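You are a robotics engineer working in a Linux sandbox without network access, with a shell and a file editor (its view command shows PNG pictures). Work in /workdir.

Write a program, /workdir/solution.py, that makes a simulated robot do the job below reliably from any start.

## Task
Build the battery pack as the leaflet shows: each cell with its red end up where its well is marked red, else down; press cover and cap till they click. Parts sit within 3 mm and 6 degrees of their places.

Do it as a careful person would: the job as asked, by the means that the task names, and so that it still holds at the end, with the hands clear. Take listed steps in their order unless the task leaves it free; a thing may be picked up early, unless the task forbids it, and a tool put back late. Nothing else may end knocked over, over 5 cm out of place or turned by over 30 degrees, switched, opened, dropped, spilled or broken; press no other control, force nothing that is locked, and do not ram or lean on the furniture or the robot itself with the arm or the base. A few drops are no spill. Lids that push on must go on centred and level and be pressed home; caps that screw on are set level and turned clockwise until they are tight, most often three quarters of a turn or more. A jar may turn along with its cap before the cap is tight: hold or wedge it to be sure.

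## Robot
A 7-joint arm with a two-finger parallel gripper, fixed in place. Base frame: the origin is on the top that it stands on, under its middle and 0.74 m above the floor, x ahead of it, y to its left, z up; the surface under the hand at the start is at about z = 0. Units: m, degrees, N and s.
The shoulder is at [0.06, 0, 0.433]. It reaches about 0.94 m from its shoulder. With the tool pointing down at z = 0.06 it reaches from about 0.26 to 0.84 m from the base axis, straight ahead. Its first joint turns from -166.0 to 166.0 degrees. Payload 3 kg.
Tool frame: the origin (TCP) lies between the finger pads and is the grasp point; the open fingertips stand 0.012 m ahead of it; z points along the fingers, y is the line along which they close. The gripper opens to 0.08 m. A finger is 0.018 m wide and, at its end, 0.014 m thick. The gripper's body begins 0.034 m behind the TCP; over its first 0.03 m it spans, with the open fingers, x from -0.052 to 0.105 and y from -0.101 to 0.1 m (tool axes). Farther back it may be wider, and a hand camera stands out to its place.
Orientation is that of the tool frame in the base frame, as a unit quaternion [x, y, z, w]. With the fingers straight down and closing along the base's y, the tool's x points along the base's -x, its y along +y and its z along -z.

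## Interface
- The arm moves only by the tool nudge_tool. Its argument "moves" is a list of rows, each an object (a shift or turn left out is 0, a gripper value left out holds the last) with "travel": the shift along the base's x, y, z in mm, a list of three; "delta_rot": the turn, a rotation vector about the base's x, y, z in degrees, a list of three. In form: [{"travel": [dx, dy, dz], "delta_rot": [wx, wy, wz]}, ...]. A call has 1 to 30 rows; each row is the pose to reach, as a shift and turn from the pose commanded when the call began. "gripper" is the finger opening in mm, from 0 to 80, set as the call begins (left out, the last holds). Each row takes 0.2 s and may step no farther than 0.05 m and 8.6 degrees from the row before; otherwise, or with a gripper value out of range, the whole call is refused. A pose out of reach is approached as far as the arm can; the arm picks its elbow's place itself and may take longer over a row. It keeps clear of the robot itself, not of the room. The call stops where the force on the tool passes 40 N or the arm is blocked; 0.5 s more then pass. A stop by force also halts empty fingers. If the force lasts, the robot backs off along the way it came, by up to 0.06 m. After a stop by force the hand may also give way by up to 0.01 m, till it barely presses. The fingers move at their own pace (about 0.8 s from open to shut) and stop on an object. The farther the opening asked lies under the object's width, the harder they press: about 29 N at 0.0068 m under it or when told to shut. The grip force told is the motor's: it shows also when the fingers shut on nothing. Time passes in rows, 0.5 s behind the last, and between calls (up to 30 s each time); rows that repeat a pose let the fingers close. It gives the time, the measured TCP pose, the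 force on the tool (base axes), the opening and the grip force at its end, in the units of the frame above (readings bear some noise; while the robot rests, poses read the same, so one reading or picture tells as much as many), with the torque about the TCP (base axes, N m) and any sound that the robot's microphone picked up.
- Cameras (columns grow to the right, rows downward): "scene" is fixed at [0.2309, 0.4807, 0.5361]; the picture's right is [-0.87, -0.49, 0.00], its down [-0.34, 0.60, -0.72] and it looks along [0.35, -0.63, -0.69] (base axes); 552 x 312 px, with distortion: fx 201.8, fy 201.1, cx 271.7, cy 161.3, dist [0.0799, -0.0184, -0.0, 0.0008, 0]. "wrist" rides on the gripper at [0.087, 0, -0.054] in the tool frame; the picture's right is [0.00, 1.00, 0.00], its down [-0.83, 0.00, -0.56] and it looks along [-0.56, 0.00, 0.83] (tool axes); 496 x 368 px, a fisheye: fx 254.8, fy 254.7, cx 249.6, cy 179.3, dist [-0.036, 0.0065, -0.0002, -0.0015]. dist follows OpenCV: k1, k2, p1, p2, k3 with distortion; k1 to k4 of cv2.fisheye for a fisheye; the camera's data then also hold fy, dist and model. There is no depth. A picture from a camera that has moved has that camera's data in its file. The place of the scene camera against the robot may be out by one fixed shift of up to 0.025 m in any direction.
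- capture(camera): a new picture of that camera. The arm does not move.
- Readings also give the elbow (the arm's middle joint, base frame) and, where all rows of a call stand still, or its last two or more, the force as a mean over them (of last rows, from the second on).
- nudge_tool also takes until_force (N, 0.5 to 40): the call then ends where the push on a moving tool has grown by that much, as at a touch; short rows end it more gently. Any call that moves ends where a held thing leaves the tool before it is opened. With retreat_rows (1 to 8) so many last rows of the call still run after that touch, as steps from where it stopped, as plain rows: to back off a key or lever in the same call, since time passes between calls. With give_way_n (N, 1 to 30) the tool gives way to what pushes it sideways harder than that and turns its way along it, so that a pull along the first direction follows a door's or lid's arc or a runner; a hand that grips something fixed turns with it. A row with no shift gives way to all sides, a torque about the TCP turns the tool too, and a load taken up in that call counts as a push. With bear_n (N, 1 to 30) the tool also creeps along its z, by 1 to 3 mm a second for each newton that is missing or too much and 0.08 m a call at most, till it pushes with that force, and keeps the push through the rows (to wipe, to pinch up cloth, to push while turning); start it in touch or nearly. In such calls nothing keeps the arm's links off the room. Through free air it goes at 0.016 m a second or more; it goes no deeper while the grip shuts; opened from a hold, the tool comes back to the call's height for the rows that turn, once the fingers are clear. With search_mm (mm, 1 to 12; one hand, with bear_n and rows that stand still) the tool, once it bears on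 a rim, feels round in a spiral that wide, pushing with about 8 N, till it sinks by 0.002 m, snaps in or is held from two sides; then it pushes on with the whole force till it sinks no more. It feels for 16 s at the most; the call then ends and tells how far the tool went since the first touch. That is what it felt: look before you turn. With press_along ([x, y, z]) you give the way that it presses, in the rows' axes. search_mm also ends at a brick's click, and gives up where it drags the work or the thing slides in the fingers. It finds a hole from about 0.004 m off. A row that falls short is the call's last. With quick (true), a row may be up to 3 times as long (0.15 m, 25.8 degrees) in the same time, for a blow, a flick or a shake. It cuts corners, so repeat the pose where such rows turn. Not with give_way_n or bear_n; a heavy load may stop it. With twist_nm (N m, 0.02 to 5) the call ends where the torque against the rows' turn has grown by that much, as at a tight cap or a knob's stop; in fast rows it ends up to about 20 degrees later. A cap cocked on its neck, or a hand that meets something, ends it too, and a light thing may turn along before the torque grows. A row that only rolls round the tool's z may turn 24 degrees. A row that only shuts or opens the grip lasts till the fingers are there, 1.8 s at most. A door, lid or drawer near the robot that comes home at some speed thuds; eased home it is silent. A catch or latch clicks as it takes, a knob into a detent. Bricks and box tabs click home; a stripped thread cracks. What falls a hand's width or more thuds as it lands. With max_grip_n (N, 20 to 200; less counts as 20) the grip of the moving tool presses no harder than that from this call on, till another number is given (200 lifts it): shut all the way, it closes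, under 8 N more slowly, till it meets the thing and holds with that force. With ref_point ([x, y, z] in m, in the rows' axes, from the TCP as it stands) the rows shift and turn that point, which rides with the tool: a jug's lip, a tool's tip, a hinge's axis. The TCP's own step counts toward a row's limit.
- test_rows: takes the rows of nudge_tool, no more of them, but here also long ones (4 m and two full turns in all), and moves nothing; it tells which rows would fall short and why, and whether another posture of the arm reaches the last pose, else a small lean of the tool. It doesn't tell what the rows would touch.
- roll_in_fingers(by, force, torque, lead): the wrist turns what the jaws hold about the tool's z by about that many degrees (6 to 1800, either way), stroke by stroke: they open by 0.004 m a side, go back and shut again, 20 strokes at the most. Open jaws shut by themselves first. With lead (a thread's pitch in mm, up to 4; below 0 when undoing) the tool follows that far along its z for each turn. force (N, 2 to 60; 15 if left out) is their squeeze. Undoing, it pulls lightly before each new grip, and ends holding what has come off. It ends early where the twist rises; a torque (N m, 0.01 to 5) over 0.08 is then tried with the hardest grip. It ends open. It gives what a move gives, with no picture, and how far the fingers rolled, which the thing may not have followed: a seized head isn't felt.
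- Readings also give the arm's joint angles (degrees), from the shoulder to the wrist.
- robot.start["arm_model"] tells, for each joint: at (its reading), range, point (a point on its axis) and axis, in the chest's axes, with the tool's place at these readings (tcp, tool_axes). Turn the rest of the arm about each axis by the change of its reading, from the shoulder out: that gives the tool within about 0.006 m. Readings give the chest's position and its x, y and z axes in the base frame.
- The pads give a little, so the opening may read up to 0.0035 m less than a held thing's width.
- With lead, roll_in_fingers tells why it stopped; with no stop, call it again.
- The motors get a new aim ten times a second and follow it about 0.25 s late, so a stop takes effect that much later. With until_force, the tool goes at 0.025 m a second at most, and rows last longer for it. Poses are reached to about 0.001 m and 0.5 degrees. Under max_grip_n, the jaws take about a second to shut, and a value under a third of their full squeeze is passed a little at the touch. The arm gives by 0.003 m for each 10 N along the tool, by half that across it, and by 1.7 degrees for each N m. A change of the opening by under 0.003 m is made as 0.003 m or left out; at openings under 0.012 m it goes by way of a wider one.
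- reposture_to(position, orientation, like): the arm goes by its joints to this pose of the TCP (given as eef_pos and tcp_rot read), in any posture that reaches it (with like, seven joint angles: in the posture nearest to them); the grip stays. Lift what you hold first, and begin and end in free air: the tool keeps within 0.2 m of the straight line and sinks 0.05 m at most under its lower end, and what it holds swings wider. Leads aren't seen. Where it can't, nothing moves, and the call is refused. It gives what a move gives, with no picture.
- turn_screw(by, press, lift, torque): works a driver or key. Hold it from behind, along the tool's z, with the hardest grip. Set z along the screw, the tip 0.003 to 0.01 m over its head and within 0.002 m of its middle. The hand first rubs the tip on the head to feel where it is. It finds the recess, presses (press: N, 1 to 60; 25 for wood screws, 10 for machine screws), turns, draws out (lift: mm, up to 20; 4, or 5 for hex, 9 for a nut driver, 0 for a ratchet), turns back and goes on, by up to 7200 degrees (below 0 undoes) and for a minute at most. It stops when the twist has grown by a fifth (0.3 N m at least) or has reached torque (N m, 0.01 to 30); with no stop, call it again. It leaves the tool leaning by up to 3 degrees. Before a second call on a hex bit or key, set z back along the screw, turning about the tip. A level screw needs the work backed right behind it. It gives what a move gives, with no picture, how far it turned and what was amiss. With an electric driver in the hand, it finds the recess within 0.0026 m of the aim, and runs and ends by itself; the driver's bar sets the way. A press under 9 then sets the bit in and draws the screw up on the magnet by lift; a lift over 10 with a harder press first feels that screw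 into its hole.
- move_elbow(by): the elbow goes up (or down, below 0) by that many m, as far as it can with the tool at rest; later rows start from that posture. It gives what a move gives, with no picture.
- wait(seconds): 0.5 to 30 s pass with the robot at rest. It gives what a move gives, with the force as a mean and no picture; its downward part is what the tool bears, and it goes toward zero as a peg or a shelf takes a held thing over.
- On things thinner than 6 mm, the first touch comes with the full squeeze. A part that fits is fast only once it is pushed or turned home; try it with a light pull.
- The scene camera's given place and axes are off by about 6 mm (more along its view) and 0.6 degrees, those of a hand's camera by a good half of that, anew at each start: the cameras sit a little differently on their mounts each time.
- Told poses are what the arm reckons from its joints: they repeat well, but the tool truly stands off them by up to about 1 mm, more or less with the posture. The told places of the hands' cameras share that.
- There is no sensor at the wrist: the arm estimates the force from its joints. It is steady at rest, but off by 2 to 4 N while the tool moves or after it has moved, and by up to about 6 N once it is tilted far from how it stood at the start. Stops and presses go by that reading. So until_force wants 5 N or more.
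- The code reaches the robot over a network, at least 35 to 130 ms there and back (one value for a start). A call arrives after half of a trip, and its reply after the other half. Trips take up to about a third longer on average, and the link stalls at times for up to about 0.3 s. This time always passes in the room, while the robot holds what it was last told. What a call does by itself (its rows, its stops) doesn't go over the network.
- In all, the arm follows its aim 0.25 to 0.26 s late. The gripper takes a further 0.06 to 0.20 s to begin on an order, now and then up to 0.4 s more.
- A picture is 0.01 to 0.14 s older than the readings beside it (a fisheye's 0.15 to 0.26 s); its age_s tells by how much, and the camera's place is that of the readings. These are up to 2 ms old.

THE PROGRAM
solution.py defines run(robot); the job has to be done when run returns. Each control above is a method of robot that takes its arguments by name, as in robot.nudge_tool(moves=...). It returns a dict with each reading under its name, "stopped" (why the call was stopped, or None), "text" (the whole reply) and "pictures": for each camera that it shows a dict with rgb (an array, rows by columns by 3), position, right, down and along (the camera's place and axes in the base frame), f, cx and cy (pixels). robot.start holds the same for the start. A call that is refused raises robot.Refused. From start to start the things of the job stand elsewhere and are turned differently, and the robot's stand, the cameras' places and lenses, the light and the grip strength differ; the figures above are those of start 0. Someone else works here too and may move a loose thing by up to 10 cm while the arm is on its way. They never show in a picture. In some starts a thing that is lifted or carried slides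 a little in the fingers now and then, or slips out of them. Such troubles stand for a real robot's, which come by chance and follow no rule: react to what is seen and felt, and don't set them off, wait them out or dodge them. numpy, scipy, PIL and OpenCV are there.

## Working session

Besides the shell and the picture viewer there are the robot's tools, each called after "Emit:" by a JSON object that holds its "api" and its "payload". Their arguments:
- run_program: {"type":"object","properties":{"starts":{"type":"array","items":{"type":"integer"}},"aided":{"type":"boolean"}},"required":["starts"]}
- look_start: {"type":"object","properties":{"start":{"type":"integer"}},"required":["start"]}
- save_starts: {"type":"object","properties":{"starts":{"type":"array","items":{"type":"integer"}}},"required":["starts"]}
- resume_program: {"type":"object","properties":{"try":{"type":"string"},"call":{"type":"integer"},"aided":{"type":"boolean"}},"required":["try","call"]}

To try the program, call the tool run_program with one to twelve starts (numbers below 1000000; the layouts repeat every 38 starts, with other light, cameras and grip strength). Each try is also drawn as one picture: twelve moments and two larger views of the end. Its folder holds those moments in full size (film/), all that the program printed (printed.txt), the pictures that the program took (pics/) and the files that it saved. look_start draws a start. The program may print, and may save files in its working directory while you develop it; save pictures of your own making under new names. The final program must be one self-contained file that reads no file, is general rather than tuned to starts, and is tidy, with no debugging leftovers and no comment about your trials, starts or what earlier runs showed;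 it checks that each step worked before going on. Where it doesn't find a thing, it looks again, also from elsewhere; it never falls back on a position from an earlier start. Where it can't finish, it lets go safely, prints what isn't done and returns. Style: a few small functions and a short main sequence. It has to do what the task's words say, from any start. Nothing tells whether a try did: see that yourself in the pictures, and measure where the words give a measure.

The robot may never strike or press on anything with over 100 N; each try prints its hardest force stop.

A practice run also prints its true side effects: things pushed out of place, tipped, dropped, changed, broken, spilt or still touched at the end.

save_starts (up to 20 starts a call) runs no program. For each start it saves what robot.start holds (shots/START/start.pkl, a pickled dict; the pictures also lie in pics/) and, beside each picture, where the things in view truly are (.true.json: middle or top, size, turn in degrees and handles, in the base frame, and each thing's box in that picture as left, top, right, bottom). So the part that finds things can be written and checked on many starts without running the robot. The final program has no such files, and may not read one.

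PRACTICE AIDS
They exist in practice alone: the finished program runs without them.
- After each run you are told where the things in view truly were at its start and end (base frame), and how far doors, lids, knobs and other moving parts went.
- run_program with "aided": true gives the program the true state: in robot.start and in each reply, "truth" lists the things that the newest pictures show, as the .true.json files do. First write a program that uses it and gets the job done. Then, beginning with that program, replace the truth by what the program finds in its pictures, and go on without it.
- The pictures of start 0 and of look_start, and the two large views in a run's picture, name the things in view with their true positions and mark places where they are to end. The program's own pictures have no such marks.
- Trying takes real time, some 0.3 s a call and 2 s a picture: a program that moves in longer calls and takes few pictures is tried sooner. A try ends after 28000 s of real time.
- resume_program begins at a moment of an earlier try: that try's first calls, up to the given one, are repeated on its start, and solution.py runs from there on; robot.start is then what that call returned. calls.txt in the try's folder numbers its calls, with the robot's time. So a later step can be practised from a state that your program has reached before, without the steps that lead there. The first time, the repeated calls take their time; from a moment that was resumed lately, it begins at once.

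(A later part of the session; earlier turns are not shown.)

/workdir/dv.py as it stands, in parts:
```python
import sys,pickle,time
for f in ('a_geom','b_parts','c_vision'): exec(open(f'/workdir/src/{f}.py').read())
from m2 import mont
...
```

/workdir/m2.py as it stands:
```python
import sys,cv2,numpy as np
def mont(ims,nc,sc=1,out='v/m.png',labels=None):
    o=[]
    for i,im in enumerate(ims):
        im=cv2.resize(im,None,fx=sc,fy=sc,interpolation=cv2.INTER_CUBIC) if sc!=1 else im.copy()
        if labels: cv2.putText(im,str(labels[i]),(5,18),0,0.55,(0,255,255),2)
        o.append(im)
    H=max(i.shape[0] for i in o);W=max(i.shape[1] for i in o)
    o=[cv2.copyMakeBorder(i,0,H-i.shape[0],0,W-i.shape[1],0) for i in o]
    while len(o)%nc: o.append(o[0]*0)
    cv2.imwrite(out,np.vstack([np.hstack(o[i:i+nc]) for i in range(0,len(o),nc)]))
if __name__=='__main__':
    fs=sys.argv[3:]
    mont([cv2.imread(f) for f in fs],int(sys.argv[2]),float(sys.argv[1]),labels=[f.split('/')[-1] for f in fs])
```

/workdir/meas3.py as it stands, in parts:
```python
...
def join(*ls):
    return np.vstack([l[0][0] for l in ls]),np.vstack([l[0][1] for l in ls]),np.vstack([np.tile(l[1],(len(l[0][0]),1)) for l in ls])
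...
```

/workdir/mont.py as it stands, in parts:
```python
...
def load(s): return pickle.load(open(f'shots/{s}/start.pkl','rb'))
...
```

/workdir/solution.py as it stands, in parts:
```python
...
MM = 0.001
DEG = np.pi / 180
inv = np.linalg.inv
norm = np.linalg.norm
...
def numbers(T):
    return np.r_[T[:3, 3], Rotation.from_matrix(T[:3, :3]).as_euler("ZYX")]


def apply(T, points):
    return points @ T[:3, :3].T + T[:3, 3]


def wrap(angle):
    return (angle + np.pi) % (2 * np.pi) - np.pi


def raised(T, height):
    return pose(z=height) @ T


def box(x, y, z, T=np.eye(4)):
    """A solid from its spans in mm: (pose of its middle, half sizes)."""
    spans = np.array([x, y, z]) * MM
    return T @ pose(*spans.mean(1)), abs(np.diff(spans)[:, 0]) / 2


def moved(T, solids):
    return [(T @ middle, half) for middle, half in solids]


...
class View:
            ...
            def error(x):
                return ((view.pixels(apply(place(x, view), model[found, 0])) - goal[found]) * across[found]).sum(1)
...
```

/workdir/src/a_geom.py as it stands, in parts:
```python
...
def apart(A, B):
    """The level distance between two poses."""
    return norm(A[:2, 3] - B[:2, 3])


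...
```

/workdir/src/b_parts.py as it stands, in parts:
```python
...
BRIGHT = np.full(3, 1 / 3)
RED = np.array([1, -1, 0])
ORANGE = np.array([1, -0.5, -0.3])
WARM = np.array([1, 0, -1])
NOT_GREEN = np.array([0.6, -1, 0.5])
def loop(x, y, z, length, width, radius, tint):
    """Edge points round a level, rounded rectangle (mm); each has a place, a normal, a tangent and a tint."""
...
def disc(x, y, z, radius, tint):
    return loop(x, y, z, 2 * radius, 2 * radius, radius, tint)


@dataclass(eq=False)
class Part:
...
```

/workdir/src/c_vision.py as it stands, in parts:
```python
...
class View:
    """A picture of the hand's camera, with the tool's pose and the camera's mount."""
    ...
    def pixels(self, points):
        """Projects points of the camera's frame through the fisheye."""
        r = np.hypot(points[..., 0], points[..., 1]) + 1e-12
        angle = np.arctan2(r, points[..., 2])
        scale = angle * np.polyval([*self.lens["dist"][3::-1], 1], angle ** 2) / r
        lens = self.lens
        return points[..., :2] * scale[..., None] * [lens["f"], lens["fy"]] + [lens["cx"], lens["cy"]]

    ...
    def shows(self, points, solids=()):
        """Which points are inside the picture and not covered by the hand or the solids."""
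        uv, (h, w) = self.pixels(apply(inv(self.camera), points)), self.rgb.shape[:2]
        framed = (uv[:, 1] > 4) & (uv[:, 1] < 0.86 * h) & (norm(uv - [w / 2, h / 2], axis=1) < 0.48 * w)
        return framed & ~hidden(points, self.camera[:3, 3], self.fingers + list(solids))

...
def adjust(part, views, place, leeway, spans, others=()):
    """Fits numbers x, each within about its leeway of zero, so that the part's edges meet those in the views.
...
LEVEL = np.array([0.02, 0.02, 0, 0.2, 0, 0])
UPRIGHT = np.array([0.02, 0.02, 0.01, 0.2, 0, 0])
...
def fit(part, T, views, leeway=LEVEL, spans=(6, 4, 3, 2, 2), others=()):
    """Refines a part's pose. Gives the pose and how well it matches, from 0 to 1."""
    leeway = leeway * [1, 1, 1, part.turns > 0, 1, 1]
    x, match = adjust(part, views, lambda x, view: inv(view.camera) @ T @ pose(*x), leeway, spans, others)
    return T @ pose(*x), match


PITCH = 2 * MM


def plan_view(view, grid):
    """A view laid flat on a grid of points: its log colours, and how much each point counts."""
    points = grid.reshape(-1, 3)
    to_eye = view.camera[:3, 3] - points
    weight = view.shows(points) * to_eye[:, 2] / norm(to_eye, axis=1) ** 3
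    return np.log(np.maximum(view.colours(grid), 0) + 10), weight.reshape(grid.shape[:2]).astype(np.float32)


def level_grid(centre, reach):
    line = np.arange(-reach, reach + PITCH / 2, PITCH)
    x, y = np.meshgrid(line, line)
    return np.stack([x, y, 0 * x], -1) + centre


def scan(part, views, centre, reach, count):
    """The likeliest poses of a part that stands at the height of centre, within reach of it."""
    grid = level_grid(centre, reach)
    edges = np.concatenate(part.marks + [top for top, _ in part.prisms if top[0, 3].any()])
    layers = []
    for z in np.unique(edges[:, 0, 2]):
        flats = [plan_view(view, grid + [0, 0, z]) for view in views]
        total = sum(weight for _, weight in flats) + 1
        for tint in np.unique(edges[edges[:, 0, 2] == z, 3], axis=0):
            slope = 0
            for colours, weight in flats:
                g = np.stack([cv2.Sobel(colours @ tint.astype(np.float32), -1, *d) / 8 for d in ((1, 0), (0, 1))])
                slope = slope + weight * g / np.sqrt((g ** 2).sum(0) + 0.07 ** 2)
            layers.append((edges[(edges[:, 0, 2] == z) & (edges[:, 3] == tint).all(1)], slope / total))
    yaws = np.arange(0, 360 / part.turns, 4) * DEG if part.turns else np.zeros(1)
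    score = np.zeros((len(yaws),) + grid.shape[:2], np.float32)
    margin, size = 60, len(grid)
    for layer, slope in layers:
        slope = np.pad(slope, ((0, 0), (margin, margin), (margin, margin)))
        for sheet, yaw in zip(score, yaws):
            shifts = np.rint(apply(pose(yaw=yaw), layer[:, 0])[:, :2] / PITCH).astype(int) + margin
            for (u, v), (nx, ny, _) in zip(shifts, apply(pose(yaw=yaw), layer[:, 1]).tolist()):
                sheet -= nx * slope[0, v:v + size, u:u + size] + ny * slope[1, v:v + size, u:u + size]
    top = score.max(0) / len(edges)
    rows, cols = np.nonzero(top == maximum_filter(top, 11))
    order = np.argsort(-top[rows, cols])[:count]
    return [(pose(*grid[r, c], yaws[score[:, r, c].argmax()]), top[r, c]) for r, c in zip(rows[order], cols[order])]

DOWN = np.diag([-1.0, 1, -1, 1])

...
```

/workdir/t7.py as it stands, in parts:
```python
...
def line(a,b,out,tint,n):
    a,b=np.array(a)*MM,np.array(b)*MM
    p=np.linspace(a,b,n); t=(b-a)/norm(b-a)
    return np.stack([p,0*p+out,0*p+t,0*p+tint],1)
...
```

View /workdir/v/m.png

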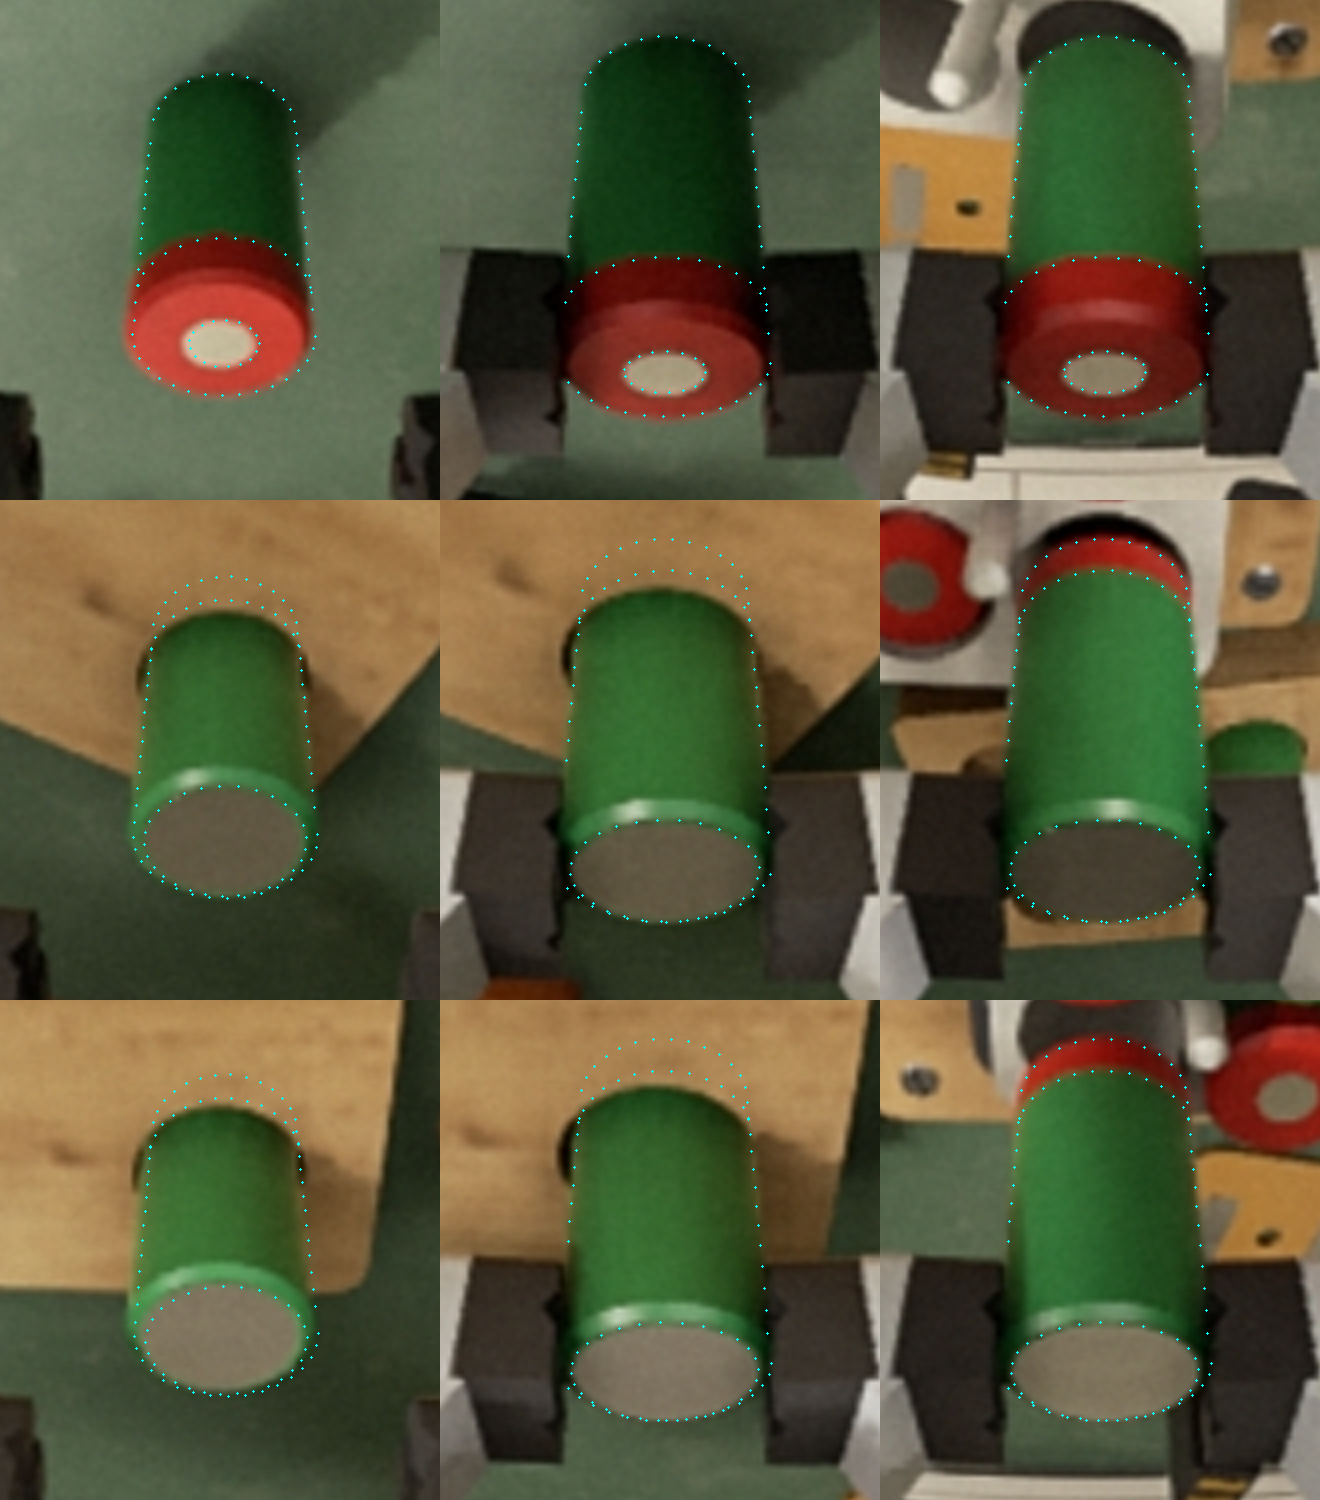

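```bash
cd /workdir && python - <<'E'
s=open('src/b_parts.py').read()
i=s.index('@dataclass(eq=False)')
s=s[:i]+'''def line(start, end, out, tint):
    """Edge points along a straight line (mm)."""
    points = np.linspace(start, end, int(norm(np.subtract(end, start)) / 12) + 2) * MM
    return np.stack([points] + [0 * points + v for v in (out, points[-1] - points[0], tint)], 1)


def walls(length, width, thickness, height):
    """Four solids that stand round a hollow (mm)."""
    x, y = length / 2, width / 2
    return [solid for s in (-1, 1) for solid in (box((2 - x, x - 2), (s * y, s * (y - thickness)), (0, height)),
                                                 box((s * x, s * (x - thickness)), (2 - y, y - 2), (0, height)))]


@dataclass(eq=False)
class Part:
    """A thing in its own frame: the origin is under its middle, x points to the latch end."""
    name: str
    marks: list         # outlines on its faces: holes, labels, contacts
    prisms: list        # the outline of a top, and the heights (mm) at which its wall ends or changes colour
    solids: list
    turns: int          # in how many turns it looks the same; 0 if round
    grips: list = ()    # where the TCP may take it: x, z (mm), the turn (degrees) and the width there (mm)
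    entry: float = 0    # how far above its seat it first meets the pack (m)

    def outline(self, eye):
        """The marks, and the silhouette as seen from the eye, which has no tint."""
        edges = list(self.marks)
        for top, feet in self.prisms:
            top = top * [[1], [1], [1], [0]]
            facing = ((eye - top[:, 0]) * top[:, 1]).sum(1) > 0
            edges.append(top[~facing])
            for foot in feet:
                edges.append(top[facing])
                edges[-1][:, 0, 2] = foot * MM
            for corner in top[facing != np.roll(facing, 1)]:
                heights = np.arange(feet[-1] * MM + 0.003, corner[0, 2] - 0.002, 0.003)
                edges.append(np.tile(corner, (len(heights), 1, 1)))
                edges[-1][:, 0, 2], edges[-1][:, 2] = heights, [0, 0, 1]
        return np.concatenate(edges)


WELLS = [(x, y) for x in (-39, -13, 13, 39) for y in (-13, 13)]
FLOOR, RIM, CELL_HEIGHT, STAND_FLOOR = 14.3 * MM, 32 * MM, 43 * MM, 5 * MM

CASE = Part("case",
            [disc(x, y, FLOOR / MM, 9, np.array([1, -0.3, 0])) for x, y in WELLS] + [loop(0, 0, 20, 163.4, 103.3, 6, RED)],
            [(loop(0, 0, RIM / MM, 118, 66, 8.5, -WARM), [20])],
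            [box((-80, 80), (-50, 50), (0, 13))] + walls(162, 102, 16, 19) + walls(117, 65, 2, 31), 2)
SPACER = Part("spacer",
              [disc(x, y, 30.2, 11.65, -BRIGHT) for x, y in WELLS],
              [(loop(0, 0, 30.2, 109.7, 57.7, 7.4, BRIGHT), [0])],
              [box((-53, 53), (-27, 27), (1, 29))] + [box((x - 2.2, x + 2.2), (-2.2, 2.2), (29, 51)) for x in (-26, 0, 26)],
              2, [(0, 33, 0, 58), (0, 45, 90, 56.4)], RIM - FLOOR)
RED_CELL = Part("red-up cell",
                [disc(0, 0, 43, 4.2, -RED)], [(disc(0, 0, 42.2, 11, RED), [36, 0.8])],
                [box((-9, 9), (-9, 9), (1, 42))], 0, [(0, 44, turn, 22) for turn in range(0, 180, 30)], 30.2 * MM)
WHITE_CELL = Part("white-up cell",
                  [disc(0, 0, 43, 9.6, NOT_GREEN)], [(disc(0, 0, 41.6, 11, np.zeros(3)), [7, 0.8])],
                  RED_CELL.solids, 0, RED_CELL.grips, RED_CELL.entry)
BOARD = Part("link board",
             [disc(x, 0, 2.4, 2.7, -ORANGE) for x in (-26, 0)]
             + [loop(x, y, 2.4, 24.2, 8.2, 0.3, -WARM) for x in (-26, 1) for y in (-15, 15)]
             + [loop(x, 0, 46.2, 4.2, 12.2, 0.3, WARM) for x in (21, 31)],
             [(loop(0, 0, 2.4, 104.2, 52.2, 8.6, RED), [0])],
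             [box((-50, 50), (-24, 24), (0.5, 1.5)), box((15, 37), (-9.5, 9.5), (2, 45))],
             1, [(26, 42, 0, 18), (26, 42, 90, 21)], 8 * MM)
COVER = Part("cover",
             [loop(-25.2, 0, 38.7, 50.3, 40.3, 0.3, BRIGHT), loop(26, 0, 71.8, 25.8, 21.8, 0.3, -BRIGHT)],
             [(loop(0, 0, 38.7, 118, 66, 8.6, NOT_GREEN), [0]), (loop(26, 0, 71.8, 33.8, 29.7, 5.7, BRIGHT), [38.7])],
             [box((-56, 56), (-30, 30), (1, 38)), box((10.5, 41.5), (-13, 13), (38, 71))],
             1, [(26, 68, 0, 30), (26, 68, 90, 34)], 12.5 * MM)
CAP = Part("cap", [], [(loop(0, 0, 14.8, 41, 37, 8.1, ORANGE), [0])],
           [box((-18, 18), (-16, 16), (1, 14))], 2, [(0, 15, 0, 37), (0, 15, 90, 41)], 11.5 * MM)
STAND = Part("cell stand",
             [disc(x, y, 17, 12, -ORANGE) for x in (-27, 27) for y in (-27, 27)],
             [(loop(0, 0, 17, 100, 100, 6, RED), [0])], [box((-48, 48), (-48, 48), (0, 16.5))], 4)
LEAFLET = Part("leaflet",
               [line((-210, 0, 6), (210, 0, 6), (0, -1, 0), BRIGHT)]
               + [line((s * 210, 6, 16), (s * 210, 60, 110), (s, 0, 0), BRIGHT) for s in (-1, 1)],
               [], moved(pose(roll=60 * DEG), [box((-209, 209), (6, 305), (-30, 2))]), 1)
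'''
open('src/b_parts.py','w').write(s)
s=open('src/c_vision.py').read()
s=s.replace('''        uv, (h, w) = self.pixels(apply(inv(self.camera), points)), self.rgb.shape[:2]
        framed = (uv[:, 1] > 4) & (uv[:, 1] < 0.86 * h) & (norm(uv - [w / 2, h / 2], axis=1) < 0.48 * w)
''','''        ahead = apply(inv(self.camera), points)
        uv, (h, w) = self.pixels(ahead), self.rgb.shape[:2]
        framed = (ahead[:, 2] > 0) & (uv[:, 1] > 4) & (uv[:, 1] < 0.86 * h) & (norm(uv - [w / 2, h / 2], axis=1) < 0.48 * w)
''')
i=s.index('PITCH = 2 * MM'); j=s.index('DOWN = np.diag')
s=s[:i]+'''def plan_view(view, grid):
    """A view laid flat on a grid of points: its log colours, and how much each point counts."""
    points = grid.reshape(-1, 3)
    to_eye = view.camera[:3, 3] - points
    weight = view.shows(points) * to_eye[:, 2] / norm(to_eye, axis=1) ** 3
    return np.log(np.maximum(view.colours(grid), 0) + 10), weight.reshape(grid.shape[:2]).astype(np.float32)


def slopes(flats, tint):
    """Which way the tint rises at each point of some plan views, as vectors up to 1 long."""
    total = 0
    for colours, weight in flats:
        rise = np.stack([cv2.Sobel(colours @ tint.astype(np.float32), -1, *d) / 8 for d in ((1, 0), (0, 1))])
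        total = total + weight * rise / np.sqrt((rise ** 2).sum(0) + 0.07 ** 2)
    return total / (sum(weight for _, weight in flats) + 1)


def scan(part, views, centre, reach, count):
    """The likeliest poses of a part that stands at the height of centre, within reach of it, and their scores."""
    edges = np.concatenate(part.marks + [top for top, _ in part.prisms if top[0, 3].any()])
    pitch = max(2 * MM, norm(edges[:, 0], axis=1).max() / 38)
    x, y = np.meshgrid(*[np.arange(-reach, reach, pitch)] * 2)
    grid, size = np.stack([x, y, 0 * x], -1) + centre[:3, 3], len(x)
    yaws = np.arange(0, 360 / part.turns, 4) * DEG if part.turns else np.zeros(1)
    score = np.zeros((len(yaws), size, size), np.float32)
    for z in np.unique(edges[:, 0, 2]):
        flats, level = [plan_view(view, grid + [0, 0, z]) for view in views], edges[edges[:, 0, 2] == z]
        for tint in np.unique(level[:, 3], axis=0):
            field, layer = np.pad(slopes(flats, tint), ((0, 0), (40, 40), (40, 40))), level[(level[:, 3] == tint).all(1)]
            for sheet, yaw in zip(score, yaws):
                shifts = np.rint(apply(pose(yaw=yaw), layer[:, 0])[:, :2] / pitch).astype(int) + 40
                for (u, v), (nx, ny, _) in zip(shifts, apply(pose(yaw=yaw), layer[:, 1]).tolist()):
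                    sheet -= nx * field[0, v:v + size, u:u + size] + ny * field[1, v:v + size, u:u + size]
    top = score.max(0) / len(edges)
    rows, cols = np.nonzero(top == maximum_filter(top, 11))
    order = np.argsort(-top[rows, cols])[:count]
    return [(pose(*grid[r, c], yaws[score[:, r, c].argmax()]), top[r, c]) for r, c in zip(rows[order], cols[order])]


def colour_at(points, views, solids=()):
    """The mean colour that the views show at some points."""
    seen = np.concatenate([view.colours(points[None])[0][view.shows(points, solids)] for view in views])
    return seen.sum(0) / max(len(seen), 1) + 1


def redness(colour):
    return (colour[0] - colour[1]) / (colour[0] + colour[1])
'''
open('src/c_vision.py','w').write(s)
E
cat > src/d_arm.py <<'E'


# ---------------------------------------------------------------- the arm

DOWN = np.diag([-1.0, 1, -1, 1])
SHOULDER = 0.06             # the first joint's axis lies this far ahead of the base's
WRIST_MIDDLE = -45 * DEG    # the middle of the last joint's range
BODY = [box((-52, 26), (-101, 101), (-130, -34)), box((26, 105), (-22, 22), (-100, -34))]


class Setback(Exception):
    """A step did not work."""


def fingers(opening):
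    """The fingers as solids in the tool's frame."""
    half = opening / MM / 2
    return [solid for s in (-1, 1) for solid in (box((-9, 9), (s * half, s * (half + 14.5)), (-12, 12)),
                                                 box((-11, 11), (s * (half + 4), s * (half + 28)), (-40, -12)))]


def polar(tool):
    """A tool pose as the arm takes it: reach, bearing, height, the wrist's twist, pitch and roll."""
    x, y, z, yaw, pitch, roll = numbers(tool @ DOWN)
    bearing = np.arctan2(y, x - SHOULDER)
    return np.array([np.hypot(y, x - SHOULDER), bearing, z, wrap(bearing - yaw - WRIST_MIDDLE), pitch, roll])


def from_polar(reach, bearing, z, twist, pitch=0.0, roll=0.0):
    x, y = SHOULDER + reach * np.cos(bearing), reach * np.sin(bearing)
    return pose(x, y, z, bearing - twist - WRIST_MIDDLE, pitch, roll) @ DOWN


def at_least(tool, height):
    return raised(tool, max(0, height - tool[2, 3]))


class Arm:
    """Moves the tool to poses in the base frame, and takes pictures with the hand's camera."""

    def __init__(self, robot):
        self.robot, self.state = robot, robot.start
        self.aim = self.pose
        picture, camera = robot.start["pictures"]["wrist"], np.eye(4)
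        camera[:3] = np.transpose([picture[key] for key in ("right", "down", "along", "position")])
        self.mount = inv(self.pose) @ camera

    @property
    def pose(self):
        T = pose(*self.state["eef_pos"])
        T[:3, :3] = Rotation.from_quat(self.state["tcp_rot"]).as_matrix()
        return T

    @property
    def opening(self):
        return self.state["gripper_width"]

    def look(self):
        return View(self.robot.capture(camera="wrist")["pictures"]["wrist"], self.pose, self.mount, self.opening)

    def path(self, goals, stride=1):
        """Poses, a row apart, that swing round the shoulder through the goals."""
        poses = []
        for a, b in itertools.pairwise(polar(T) for T in [self.aim, *goals]):
            d = b - a
            length, turn = norm([d[0], d[1] * max(a[0], b[0]), d[2]]), norm([d[1] - d[3], d[4], d[5]])
            rows = int(max(length / 0.045, turn / (8 * DEG)) / stride) + 1
            poses += [from_polar(*p) for p in np.linspace(a, b, rows + 1)[1:]]
        return poses

    def rows(self, poses):
        return [{"travel": ((T - self.aim)[:3, 3] / MM).tolist(),
                 "delta_rot": Rotation.from_matrix((T @ inv(self.aim))[:3, :3]).as_rotvec(degrees=True).tolist()}
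                for T in poses]

    def reaches(self, *goals):
        return "would fall short" not in self.robot.test_rows(moves=self.rows(self.path(goals, 3)))

    def attempt(self, *goals, **options):
        """Moves through the goals. Gives False if the arm was stopped on the way."""
        poses = self.path(goals)
        for first in range(0, len(poses), 20):
            leg = poses[first:first + 20]
            self.state = self.robot.nudge_tool(moves=self.rows(leg), **options)
            self.aim = self.pose if self.state["stopped"] or "bear_n" in options else leg[-1]
            if self.state["stopped"]:
                return False
        return True

    def move(self, *goals, **options):
        """Moves through the goals and comes to rest."""
        if not self.attempt(*goals, goals[-1], **options):
            raise Setback(self.state["stopped"])

    def travel(self, goal, height, **options):
        """Rises to the height, crosses over and comes down to the goal."""
        up, over = at_least(self.aim, height), at_least(goal, height)
        self.move(up, up, over, over, goal, **options)

    def settle(self, goal):
        """Moves to the goal and takes out the arm's tracking error."""
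        self.move(goal)
        for _ in range(3):
            if apart(self.pose, goal) > 0.35 * MM:
                self.aim = self.pose
                self.move(goal)

    def grip(self, opening):
        self.move(self.aim, gripper=float(np.clip(opening / MM, 0, 80)))
E
cat > src/e_bench.py <<'E'


# ---------------------------------------------------------------- the bench

def best_find(part, views, centre, reach):
    """The pose of a part that shows plainly in the views, or None."""
    (T, score), = scan(part, views, centre, reach, 1)
    T, match = fit(part, T, views, UPRIGHT, (8, 6, 4, 3, 2, 2))
    note("find", part.name, fmt(T), score, match)  #D
    return pose(*T[:2, 3], 0, numbers(T)[3]) if score > 0.45 and match > 0.4 else None


def find_case(arm):
    """Looks all round for the case, from where the hand is and then from either side."""
    reach, bearing, z, twist = polar(arm.pose)[:4]
    for swing in (0, -0.6, 0.6):
        for turn in (twist, -120 * DEG, 0, 120 * DEG):
            arm.travel(from_polar(min(reach, 0.4) if swing else reach, bearing + swing, max(z, 0.33), turn), 0.33)
            case = best_find(CASE, [arm.look()], pose(*arm.pose[:2, 3]), 0.45)
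            if case is not None:
                return case
    raise Setback("the case was not found")


def survey(arm, case, twist=0.0):
    """Views of the table all round the case."""
    views = []
    for x, y in ((-0.2, 0.1), (-0.2, -0.1), (0.2, -0.1), (0.2, 0.1)):
        reach, bearing = polar(case @ pose(x, y) @ DOWN)[:2]
        spot = np.clip(reach, 0.33, 0.6), np.clip(bearing, -2.5, 2.5), 0.27
        arm.travel(from_polar(*spot, twist - WRIST_MIDDLE, 20 * DEG), 0.27, gripper=80)
        views.append(arm.look())
    return views


def circle(arm, case):
    """Close views of the case from several sides."""
    reach, bearing = polar(case @ DOWN)[:2]
    views = []
    for twist, z, back, pitch in ((90, 0.16, 0, 0), (0, 0.14, -0.02, -15), (-90, 0.11, 0.03, 0), (0, 0.1, 0.03, 0)):
        arm.travel(from_polar(reach, bearing, z, twist * DEG, pitch * DEG) @ pose(-back), 0.1)
        views.append(arm.look())
    return views


def calibrate(arm, case, views):
    """Fits the camera's mount and the case's pose together. Gives the case, with x towards its latch."""
    x, match = adjust(CASE, views, lambda x, view: inv(view.camera @ pose(*x[:6])) @ case @ pose(*x[6:]),
                      [0.01] * 3 + [0.02] * 3 + [0.02, 0.02, 0.002, 0.2], (12, 8, 5, 3, 2, 2))
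    note("calib", fmt(pose(*x[:6])), fmt(case @ pose(*x[6:])), match)  #D
    if match < 0.5:
        raise Setback("the case could not be measured")
    arm.mount, case = arm.mount @ pose(*x[:6]), case @ pose(*x[6:])
    for view in views:
        view.camera = view.tool @ arm.mount
    latch = line((61.5, -10, 31), (61.5, 10, 31), (1, 0, 0), RED)[:, 0]
    return max((case, case @ pose(yaw=np.pi)), key=lambda T: redness(colour_at(apply(T, latch), views)))
E
cat > src/dev.py <<'E'


import pickle, sys, time
LOG = []
def fmt(T):
    if T is None: return None
    n = numbers(T); return np.r_[n[:3] / MM, n[3:] / DEG].round(1).tolist()
def note(*a):
    s = ' '.join('%.2f' % v if isinstance(v, (float, np.floating)) else str(v) for v in a)
    TEXT.append('[%d] ' % len(LOG) + s)
TEXT = []
_look = Arm.look
def look(self):
    r = self.robot.capture(camera="wrist"); pic = r["pictures"]["wrist"]
    LOG.append((sys._getframe(1).f_code.co_name, pic, self.pose, self.opening, self.mount, r.get('truth'), self.state['time']))
    return View(pic, self.pose, self.mount, self.opening)
Arm.look = look
_attempt = Arm.attempt
SKIP = ('stopped','text','time','eef_pos','tcp_rot','wrist_force','wrist_torque','gripper_width','finger_force','joint angles','elbow','chest position','chest axes','truth','pictures',"joints allow a turn about the tool's z of")
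def attempt(self, *goals, **o):
    ok = _attempt(self, *goals, **o); s = self.state
    extra = {k: v for k, v in s.items() if k not in SKIP and 'mean' not in k and not k.startswith('stopped')}
    err = (self.pose - goals[-1])[:3, 3] / MM
    if s['stopped'] or extra or set(o) - {'gripper'} or o.get('gripper') == 0 or norm(err) > 2.5:
        note('   mv t=%.0f' % s['time'], o, 'err', err.round(1), (s['stopped'] or '')[:150], extra or '', 'F', s['wrist_force'], 'w', round(s['gripper_width'] / MM, 1), s['finger_force'])
    return ok
Arm.attempt = attempt
_run = run
def run(robot):
    t = time.process_time()
    try: _run(robot)
    except Exception:
        import traceback; print(traceback.format_exc())
    finally:
        note('cpu', time.process_time() - t)
        pickle.dump(LOG, open('log.pkl', 'wb')); open('notes.txt', 'w').write('\n'.join(TEXT) + '\n')
E
cat > build.py <<'E'
import sys,re
names=['a_geom','b_parts','c_vision','d_arm','e_bench']+[a for a in sys.argv[1:] if a!='final']
s=''.join(open(f'/workdir/src/{n}.py').read().rstrip('\n').lstrip('\n')+'\n\n\n' for n in names).rstrip('\n')+'\n'
if 'final' in sys.argv: s=''.join(l for l in s.splitlines(True) if not l.rstrip().endswith('#D'))
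else: s+=open('/workdir/src/dev.py').read()
open('/workdir/solution.py','w').write(s); compile(s,'solution.py','exec'); print(len(s.splitlines()),'lines')
E
cat > src/x_survey.py <<'E'
def run(robot):
    arm = Arm(robot)
    case = find_case(arm)
    far = survey(arm, case)
    case = best_find(CASE, far, case, 0.15)
    close = circle(arm, case)
    case = calibrate(arm, case, far + close)
    note('case', fmt(case), [round(float(redness(colour_at(apply(case, disc(x, y, FLOOR / MM, 4, RED)[:, 0]), close, moved(case, CASE.solids)))), 2) for x, y in WELLS])
    print(TEXT[-2:])
E
sed -i "s/('a_geom','b_parts','c_vision')/('a_geom','b_parts','c_vision','d_arm','e_bench')/" dv.py; echo "def note(*a): print(*['%.2f'%v if isinstance(v,(float,np.floating)) else v for v in a])" >> dv.py
python build.py x_survey; python -V; cat > t12.py <<'E'
from dv import *
M=pickle.load(open('M1.pkl','rb')); V=views('006_start1',M)
S=[v for v in V if v.tag=='survey']
for p in (CASE,LEAFLET,STAND):
    t=time.process_time(); c=scan(p,S,pose(.46,.2),.45,4); print(p.name,round(time.process_time()-t,1),'s')
    for T,s in c:
        T2,m=fit(p,T,S,LEVEL,(6,4,3,2,2)); print('   ',fmt(T)[:4],round(float(s),2),fmt(T2)[:4],round(m,2))
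E
python t12.py
```

```text
539 lines
Python 3.13.15
case 3.3 s
    [461.6, 199.0, 0.0, 0.0] 0.79 [461.0, 199.4, 0.0, -0.1] 0.81
    [433.7, 199.0, 0.0, 0.0] 0.56 [435.0, 199.5, 0.0, -0.2] 0.61
    [486.9, 199.0, 0.0, 0.0] 0.49 [486.9, 199.4, 0.0, -0.1] 0.58
    [461.6, 171.1, 0.0, 0.0] 0.42 [460.9, 173.5, 0.0, -0.1] 0.38
leaflet 0.6 s
    [460.5, 425.7, 0.0, 0.0] 0.81 [461.2, 426.3, 0.0, -0.2] 0.98
    [569.9, -179.2, 0.0, 0.0] 0.52 [574.6, -179.2, 0.0, -0.1] 0.06
    [660.0, -179.2, 0.0, 0.0] 0.52 [679.5, -179.6, 0.0, -0.5] 0.07
    [524.8, -179.2, 0.0, 0.0] 0.51 [530.4, -141.7, -0.0, 10.3] 0.0
cell stand 1.5 s
    [308.0, 178.0, 0.0, 12.0] 0.38 [306.4, 176.0, 0.0, 9.3] 0.83
    [612.0, 234.0, 0.0, 12.0] 0.34 [611.4, 235.3, 0.0, 15.7] 0.75
    [462.0, 198.0, 0.0, 0.0] 0.33 [462.7, 201.4, -0.0, 0.3] 0.28
    [434.0, 202.0, 0.0, 0.0] 0.32 [434.3, 201.5, -0.0, -0.2] 0.27
```

```bash
cd /workdir && sed -i 's/disc(x, y, 17, 12, -ORANGE)/disc(x, y, 17, 12, -BRIGHT)/' src/b_parts.py && python t12.py | tail -5 && python build.py x_survey
```

```text
cell stand 1.5 s
    [306.0, 176.0, 0.0, 8.0] 0.65 [306.4, 176.0, 0.0, 9.2] 0.86
    [610.0, 234.0, 0.0, 16.0] 0.6 [611.3, 235.2, 0.0, 15.8] 0.77
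    [426.0, 202.0, 0.0, 0.0] 0.38 [428.8, 201.9, 0.0, 0.6] 0.33
    [486.0, 202.0, 0.0, 0.0] 0.36 [486.2, 201.2, 0.0, -0.3] 0.24
539 lines
```

Emit:
{"api": "run_program", "payload": {"starts": [5,7,13,15], "aided": true}}

```text
start 5: the program ran to its end; ended at 47 s after 23 calls; force stops 0; side effects: none; picture: runs/008_start5/film.png
truly, at the start (base frame, m): cell spacer middle [0.195, 0.373, 0.026], turned -121.0 degrees; battery cell middle [0.289, 0.016, 0.022], turned -6.0 degrees; battery cell middle [0.23, 0.138, 0.027], turned -167.0 degrees; battery cell middle [0.216, 0.278, 0.022], turned 12.0 degrees; battery cell middle [0.294, 0.097, 0.027], turned -167.0 degrees; battery cell middle [0.488, 0.195, 0.027], turned 169.0 degrees; battery cell middle [0.493, 0.023, 0.022], turned -82.0 degrees; battery cell middle [0.498, 0.248, 0.027], turned 169.0 degrees; battery cell middle [0.54, 0.313, 0.022], turned 13.0 degrees; link board middle [0.325, 0.397, 0.023], turned -162.0 degrees; battery cover middle [0.545, 0.404, 0.036], turned -34.0 degrees; terminal cap middle [0.077, 0.354, 0.008], turned -123.0 degrees; cell stand middle [0.519, 0.216, 0.009], turned -11.0 degrees; cell stand middle [0.262, 0.118, 0.009], turned 13.0 degrees
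truly, at the end (base frame, m): cell spacer middle [0.195, 0.373, 0.026], turned -121.0 degrees; battery cell middle [0.289, 0.016, 0.022], turned -6.0 degrees; battery cell middle [0.23, 0.138, 0.027], turned -167.0 degrees; battery cell middle [0.216, 0.278, 0.022], turned 12.0 degrees; battery cell middle [0.294, 0.097, 0.027], turned -167.0 degrees; battery cell middle [0.488, 0.195, 0.027], turned 169.0 degrees; battery cell middle [0.498, 0.248, 0.027], turned 169.0 degrees; battery cell middle [0.54, 0.313, 0.022], turned 13.0 degrees; link board middle [0.325, 0.397, 0.023], turned -162.0 degrees; battery cover middle [0.545, 0.404, 0.036], turned -34.0 degrees; terminal cap middle [0.077, 0.354, 0.008], turned -123.0 degrees; battery case middle [0.363, 0.25, 0.021], turned 0.0 degrees; cell stand middle [0.519, 0.216, 0.009], turned -11.0 degrees; cell stand middle [0.262, 0.118, 0.009], turned 13.0 degrees; battery pack leaflet middle [0.36, 0.574, 0.133], turned 0.0 degrees; upper drill shell middle [0.753, 0.27, 0.015], turned 0.0 degrees
['[11] calib [-0.4, 0.2, -4.4, -0.3, -0.2, -0.2] [360.2, 249.5, 0.6, -0.1, 0.0, 0.0] 0.83', '[11] case [360.2, 249.5, 0.6, -0.1, 0.0, 0.0] [-0.0, 0.55, 0.51, -0.01, -0.0, 0.51, 0.49, -0.0]']

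start 7: the program ran to its end; ended at 49 s after 22 calls; force stops 0; side effects: none; picture: runs/008_start7/film.png
truly, at the start (base frame, m): cell spacer middle [0.579, 0.261, 0.026], turned 136.0 degrees; battery cell middle [0.356, 0.199, 0.022], turned -13.0 degrees; battery cell middle [0.3, 0.095, 0.027], turned 39.0 degrees; battery cell middle [0.487, -0.02, 0.022], turned 37.0 degrees; battery cell middle [0.224, 0.103, 0.027], turned 39.0 degrees; battery cell middle [0.172, -0.089, 0.027], turned 15.0 degrees; battery cell middle [0.097, -0.225, 0.022], turned 36.0 degrees; battery cell middle [0.186, -0.142, 0.027], turned 15.0 degrees; battery cell middle [0.172, -0.246, 0.022], turned 30.0 degrees; link board middle [0.391, -0.124, 0.023], turned 61.0 degrees; battery cover middle [0.244, -0.273, 0.036], turned 51.0 degrees; terminal cap middle [0.611, 0.053, 0.008], turned -120.0 degrees; cell stand middle [0.262, 0.099, 0.009], turned -141.0 degrees; battery case middle [0.309, -0.044, 0.021], turned -135.0 degrees
truly, at the end (base frame, m): cell spacer middle [0.579, 0.261, 0.026], turned 136.0 degrees; battery cell middle [0.356, 0.199, 0.022], turned -13.0 degrees; battery cell middle [0.3, 0.095, 0.027], turned 39.0 degrees; battery cell middle [0.487, -0.02, 0.022], turned 37.0 degrees; battery cell middle [0.224, 0.103, 0.027], turned 39.0 degrees; battery cell middle [0.172, -0.089, 0.027], turned 15.0 degrees; battery cell middle [0.097, -0.225, 0.022], turned 36.0 degrees; battery cell middle [0.186, -0.142, 0.027], turned 15.0 degrees; battery cell middle [0.172, -0.246, 0.022], turned 30.0 degrees; link board middle [0.391, -0.124, 0.023], turned 61.0 degrees; battery cover middle [0.244, -0.273, 0.036], turned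 51.0 degrees; terminal cap middle [0.611, 0.053, 0.008], turned -120.0 degrees; battery case middle [0.309, -0.044, 0.021], turned -135.0 degrees; cell stand middle [0.262, 0.099, 0.009], turned -141.0 degrees; cell stand middle [0.153, -0.122, 0.009], turned -165.0 degrees; battery pack leaflet middle [0.54, -0.271, 0.133], turned -135.0 degrees
['[10] calib [-1.9, -0.2, 3.6, 0.6, 0.3, -0.3] [311.0, -42.9, -2.3, 45.0, 0.0, 0.0] 0.86', '[10] case [311.0, -42.9, -2.3, -135.0, 0.0, 0.0] [0.01, 0.64, 0.6, 0.01, 0.01, 0.6, 0.58, 0.01]']

start 13: the program ran to its end; ended at 58 s after 27 calls; force stops 0; side effects: none; picture: runs/008_start13/film.png
truly, at the start (base frame, m): cell spacer middle [0.279, 0.079, 0.026], turned 163.0 degrees; battery cell middle [0.127, -0.209, 0.022], turned 87.0 degrees; battery cell middle [0.223, -0.03, 0.027], turned 131.0 degrees; battery cell middle [0.582, -0.183, 0.022], turned 40.0 degrees; battery cell middle [0.218, -0.106, 0.027], turned 131.0 degrees; battery cell middle [0.332, -0.352, 0.027], turned 150.0 degrees; battery cell middle [0.429, -0.466, 0.022], turned -151.0 degrees; battery cell middle [0.359, -0.305, 0.027], turned 150.0 degrees; battery cell middle [0.575, -0.119, 0.022], turned 93.0 degrees; link board middle [0.467, -0.065, 0.023], turned -153.0 degrees; battery cover middle [0.5, -0.276, 0.036], turned 139.0 degrees; terminal cap middle [0.18, -0.171, 0.008], turned -97.0 degrees; battery pack leaflet middle [0.569, 0.094, 0.133], turned -44.0 degrees; battery case middle [0.362, -0.15, 0.021], turned -45.0 degrees; cell stand middle [0.22, -0.068, 0.009], turned -49.0 degrees
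truly, at the end (base frame, m): cell spacer middle [0.279, 0.079, 0.026], turned 163.0 degrees; battery cell middle [0.127, -0.209, 0.022], turned 87.0 degrees; battery cell middle [0.223, -0.03, 0.027], turned 131.0 degrees; battery cell middle [0.582, -0.183, 0.022], turned 40.0 degrees; battery cell middle [0.218, -0.106, 0.027], turned 131.0 degrees; battery cell middle [0.332, -0.352, 0.027], turned 150.0 degrees; battery cell middle [0.429, -0.466, 0.022], turned -151.0 degrees; battery cell middle [0.359, -0.305, 0.027], turned 150.0 degrees; battery cell middle [0.575, -0.119, 0.022], turned 93.0 degrees; link board middle [0.467, -0.065, 0.023], turned -153.0 degrees; battery cover middle [0.5, -0.276, 0.036], turned 139.0 degrees; terminal cap middle [0.18, -0.171, 0.008], turned -97.0 degrees; battery case middle [0.362, -0.15, 0.021], turned -45.0 degrees; cell stand middle [0.22, -0.068, 0.009], turned -49.0 degrees; cell stand middle [0.368, -0.342, 0.009], turned -30.0 degrees; battery pack leaflet middle [0.569, 0.094, 0.133], turned -44.0 degrees
['[13] calib [-1.7, -1.2, 4.3, 0.1, 0.4, -0.4] [360.1, -147.8, 0.0, 135.1, 0.0, 0.0] 0.81', '[13] case [360.1, -147.8, 0.0, -44.9, 0.0, 0.0] [0.02, 0.56, 0.52, 0.02, 0.02, 0.51, 0.5, 0.02]']

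start 15: the program ran to its end; ended at 59 s after 27 calls; force stops 0; side effects: none; picture: runs/008_start15/film.png
truly, at the start (base frame, m): cell spacer middle [0.074, 0.313, 0.026], turned -13.0 degrees; battery cell middle [0.21, 0.236, 0.027], turned 175.0 degrees; battery cell middle [0.215, 0.29, 0.027], turned 175.0 degrees; battery cell middle [0.346, 0.34, 0.022], turned 21.0 degrees; battery cell middle [0.264, 0.231, 0.027], turned 175.0 degrees; battery cell middle [0.552, 0.188, 0.027], turned -179.0 degrees; battery cell middle [0.484, 0.083, 0.022], turned 22.0 degrees; battery cell middle [0.552, 0.242, 0.027], turned -179.0 degrees; battery cell middle [0.534, 0.373, 0.022], turned -65.0 degrees; link board middle [0.238, 0.375, 0.023], turned -165.0 degrees; battery cover middle [0.66, 0.383, 0.036], turned 115.0 degrees; terminal cap middle [0.223, 0.126, 0.008], turned -91.0 degrees; cell stand middle [0.24, 0.261, 0.009], turned -5.0 degrees; battery pack leaflet middle [0.41, 0.574, 0.133], turned 0.0 degrees
truly, at the end (base frame, m): cell spacer middle [0.074, 0.313, 0.026], turned -13.0 degrees; battery cell middle [0.21, 0.236, 0.027], turned 175.0 degrees; battery cell middle [0.215, 0.29, 0.027], turned 175.0 degrees; battery cell middle [0.346, 0.34, 0.022], turned 21.0 degrees; battery cell middle [0.264, 0.231, 0.027], turned 175.0 degrees; battery cell middle [0.552, 0.188, 0.027], turned -179.0 degrees; battery cell middle [0.484, 0.083, 0.022], turned 22.0 degrees; battery cell middle [0.552, 0.242, 0.027], turned -179.0 degrees; battery cell middle [0.534, 0.373, 0.022], turned -65.0 degrees; link board middle [0.238, 0.375, 0.023], turned -165.0 degrees; battery cover middle [0.66, 0.383, 0.036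], turned 115.0 degrees; terminal cap middle [0.223, 0.126, 0.008], turned -91.0 degrees; battery case middle [0.413, 0.25, 0.021], turned 0.0 degrees; cell stand middle [0.579, 0.215, 0.009], turned 1.0 degrees; cell stand middle [0.24, 0.261, 0.009], turned -5.0 degrees; battery pack leaflet middle [0.41, 0.574, 0.133], turned 0.0 degrees
['[13] calib [6.2, -1.8, 4.3, 0.0, 0.1, -0.2] [410.1, 249.8, 0.0, 0.0, 0.0, 0.0] 0.83', '[13] case [410.1, 249.8, 0.0, 0.0, 0.0, 0.0] [0.01, 0.55, 0.5, 0.01, 0.01, 0.5, 0.48, 0.01]']
```

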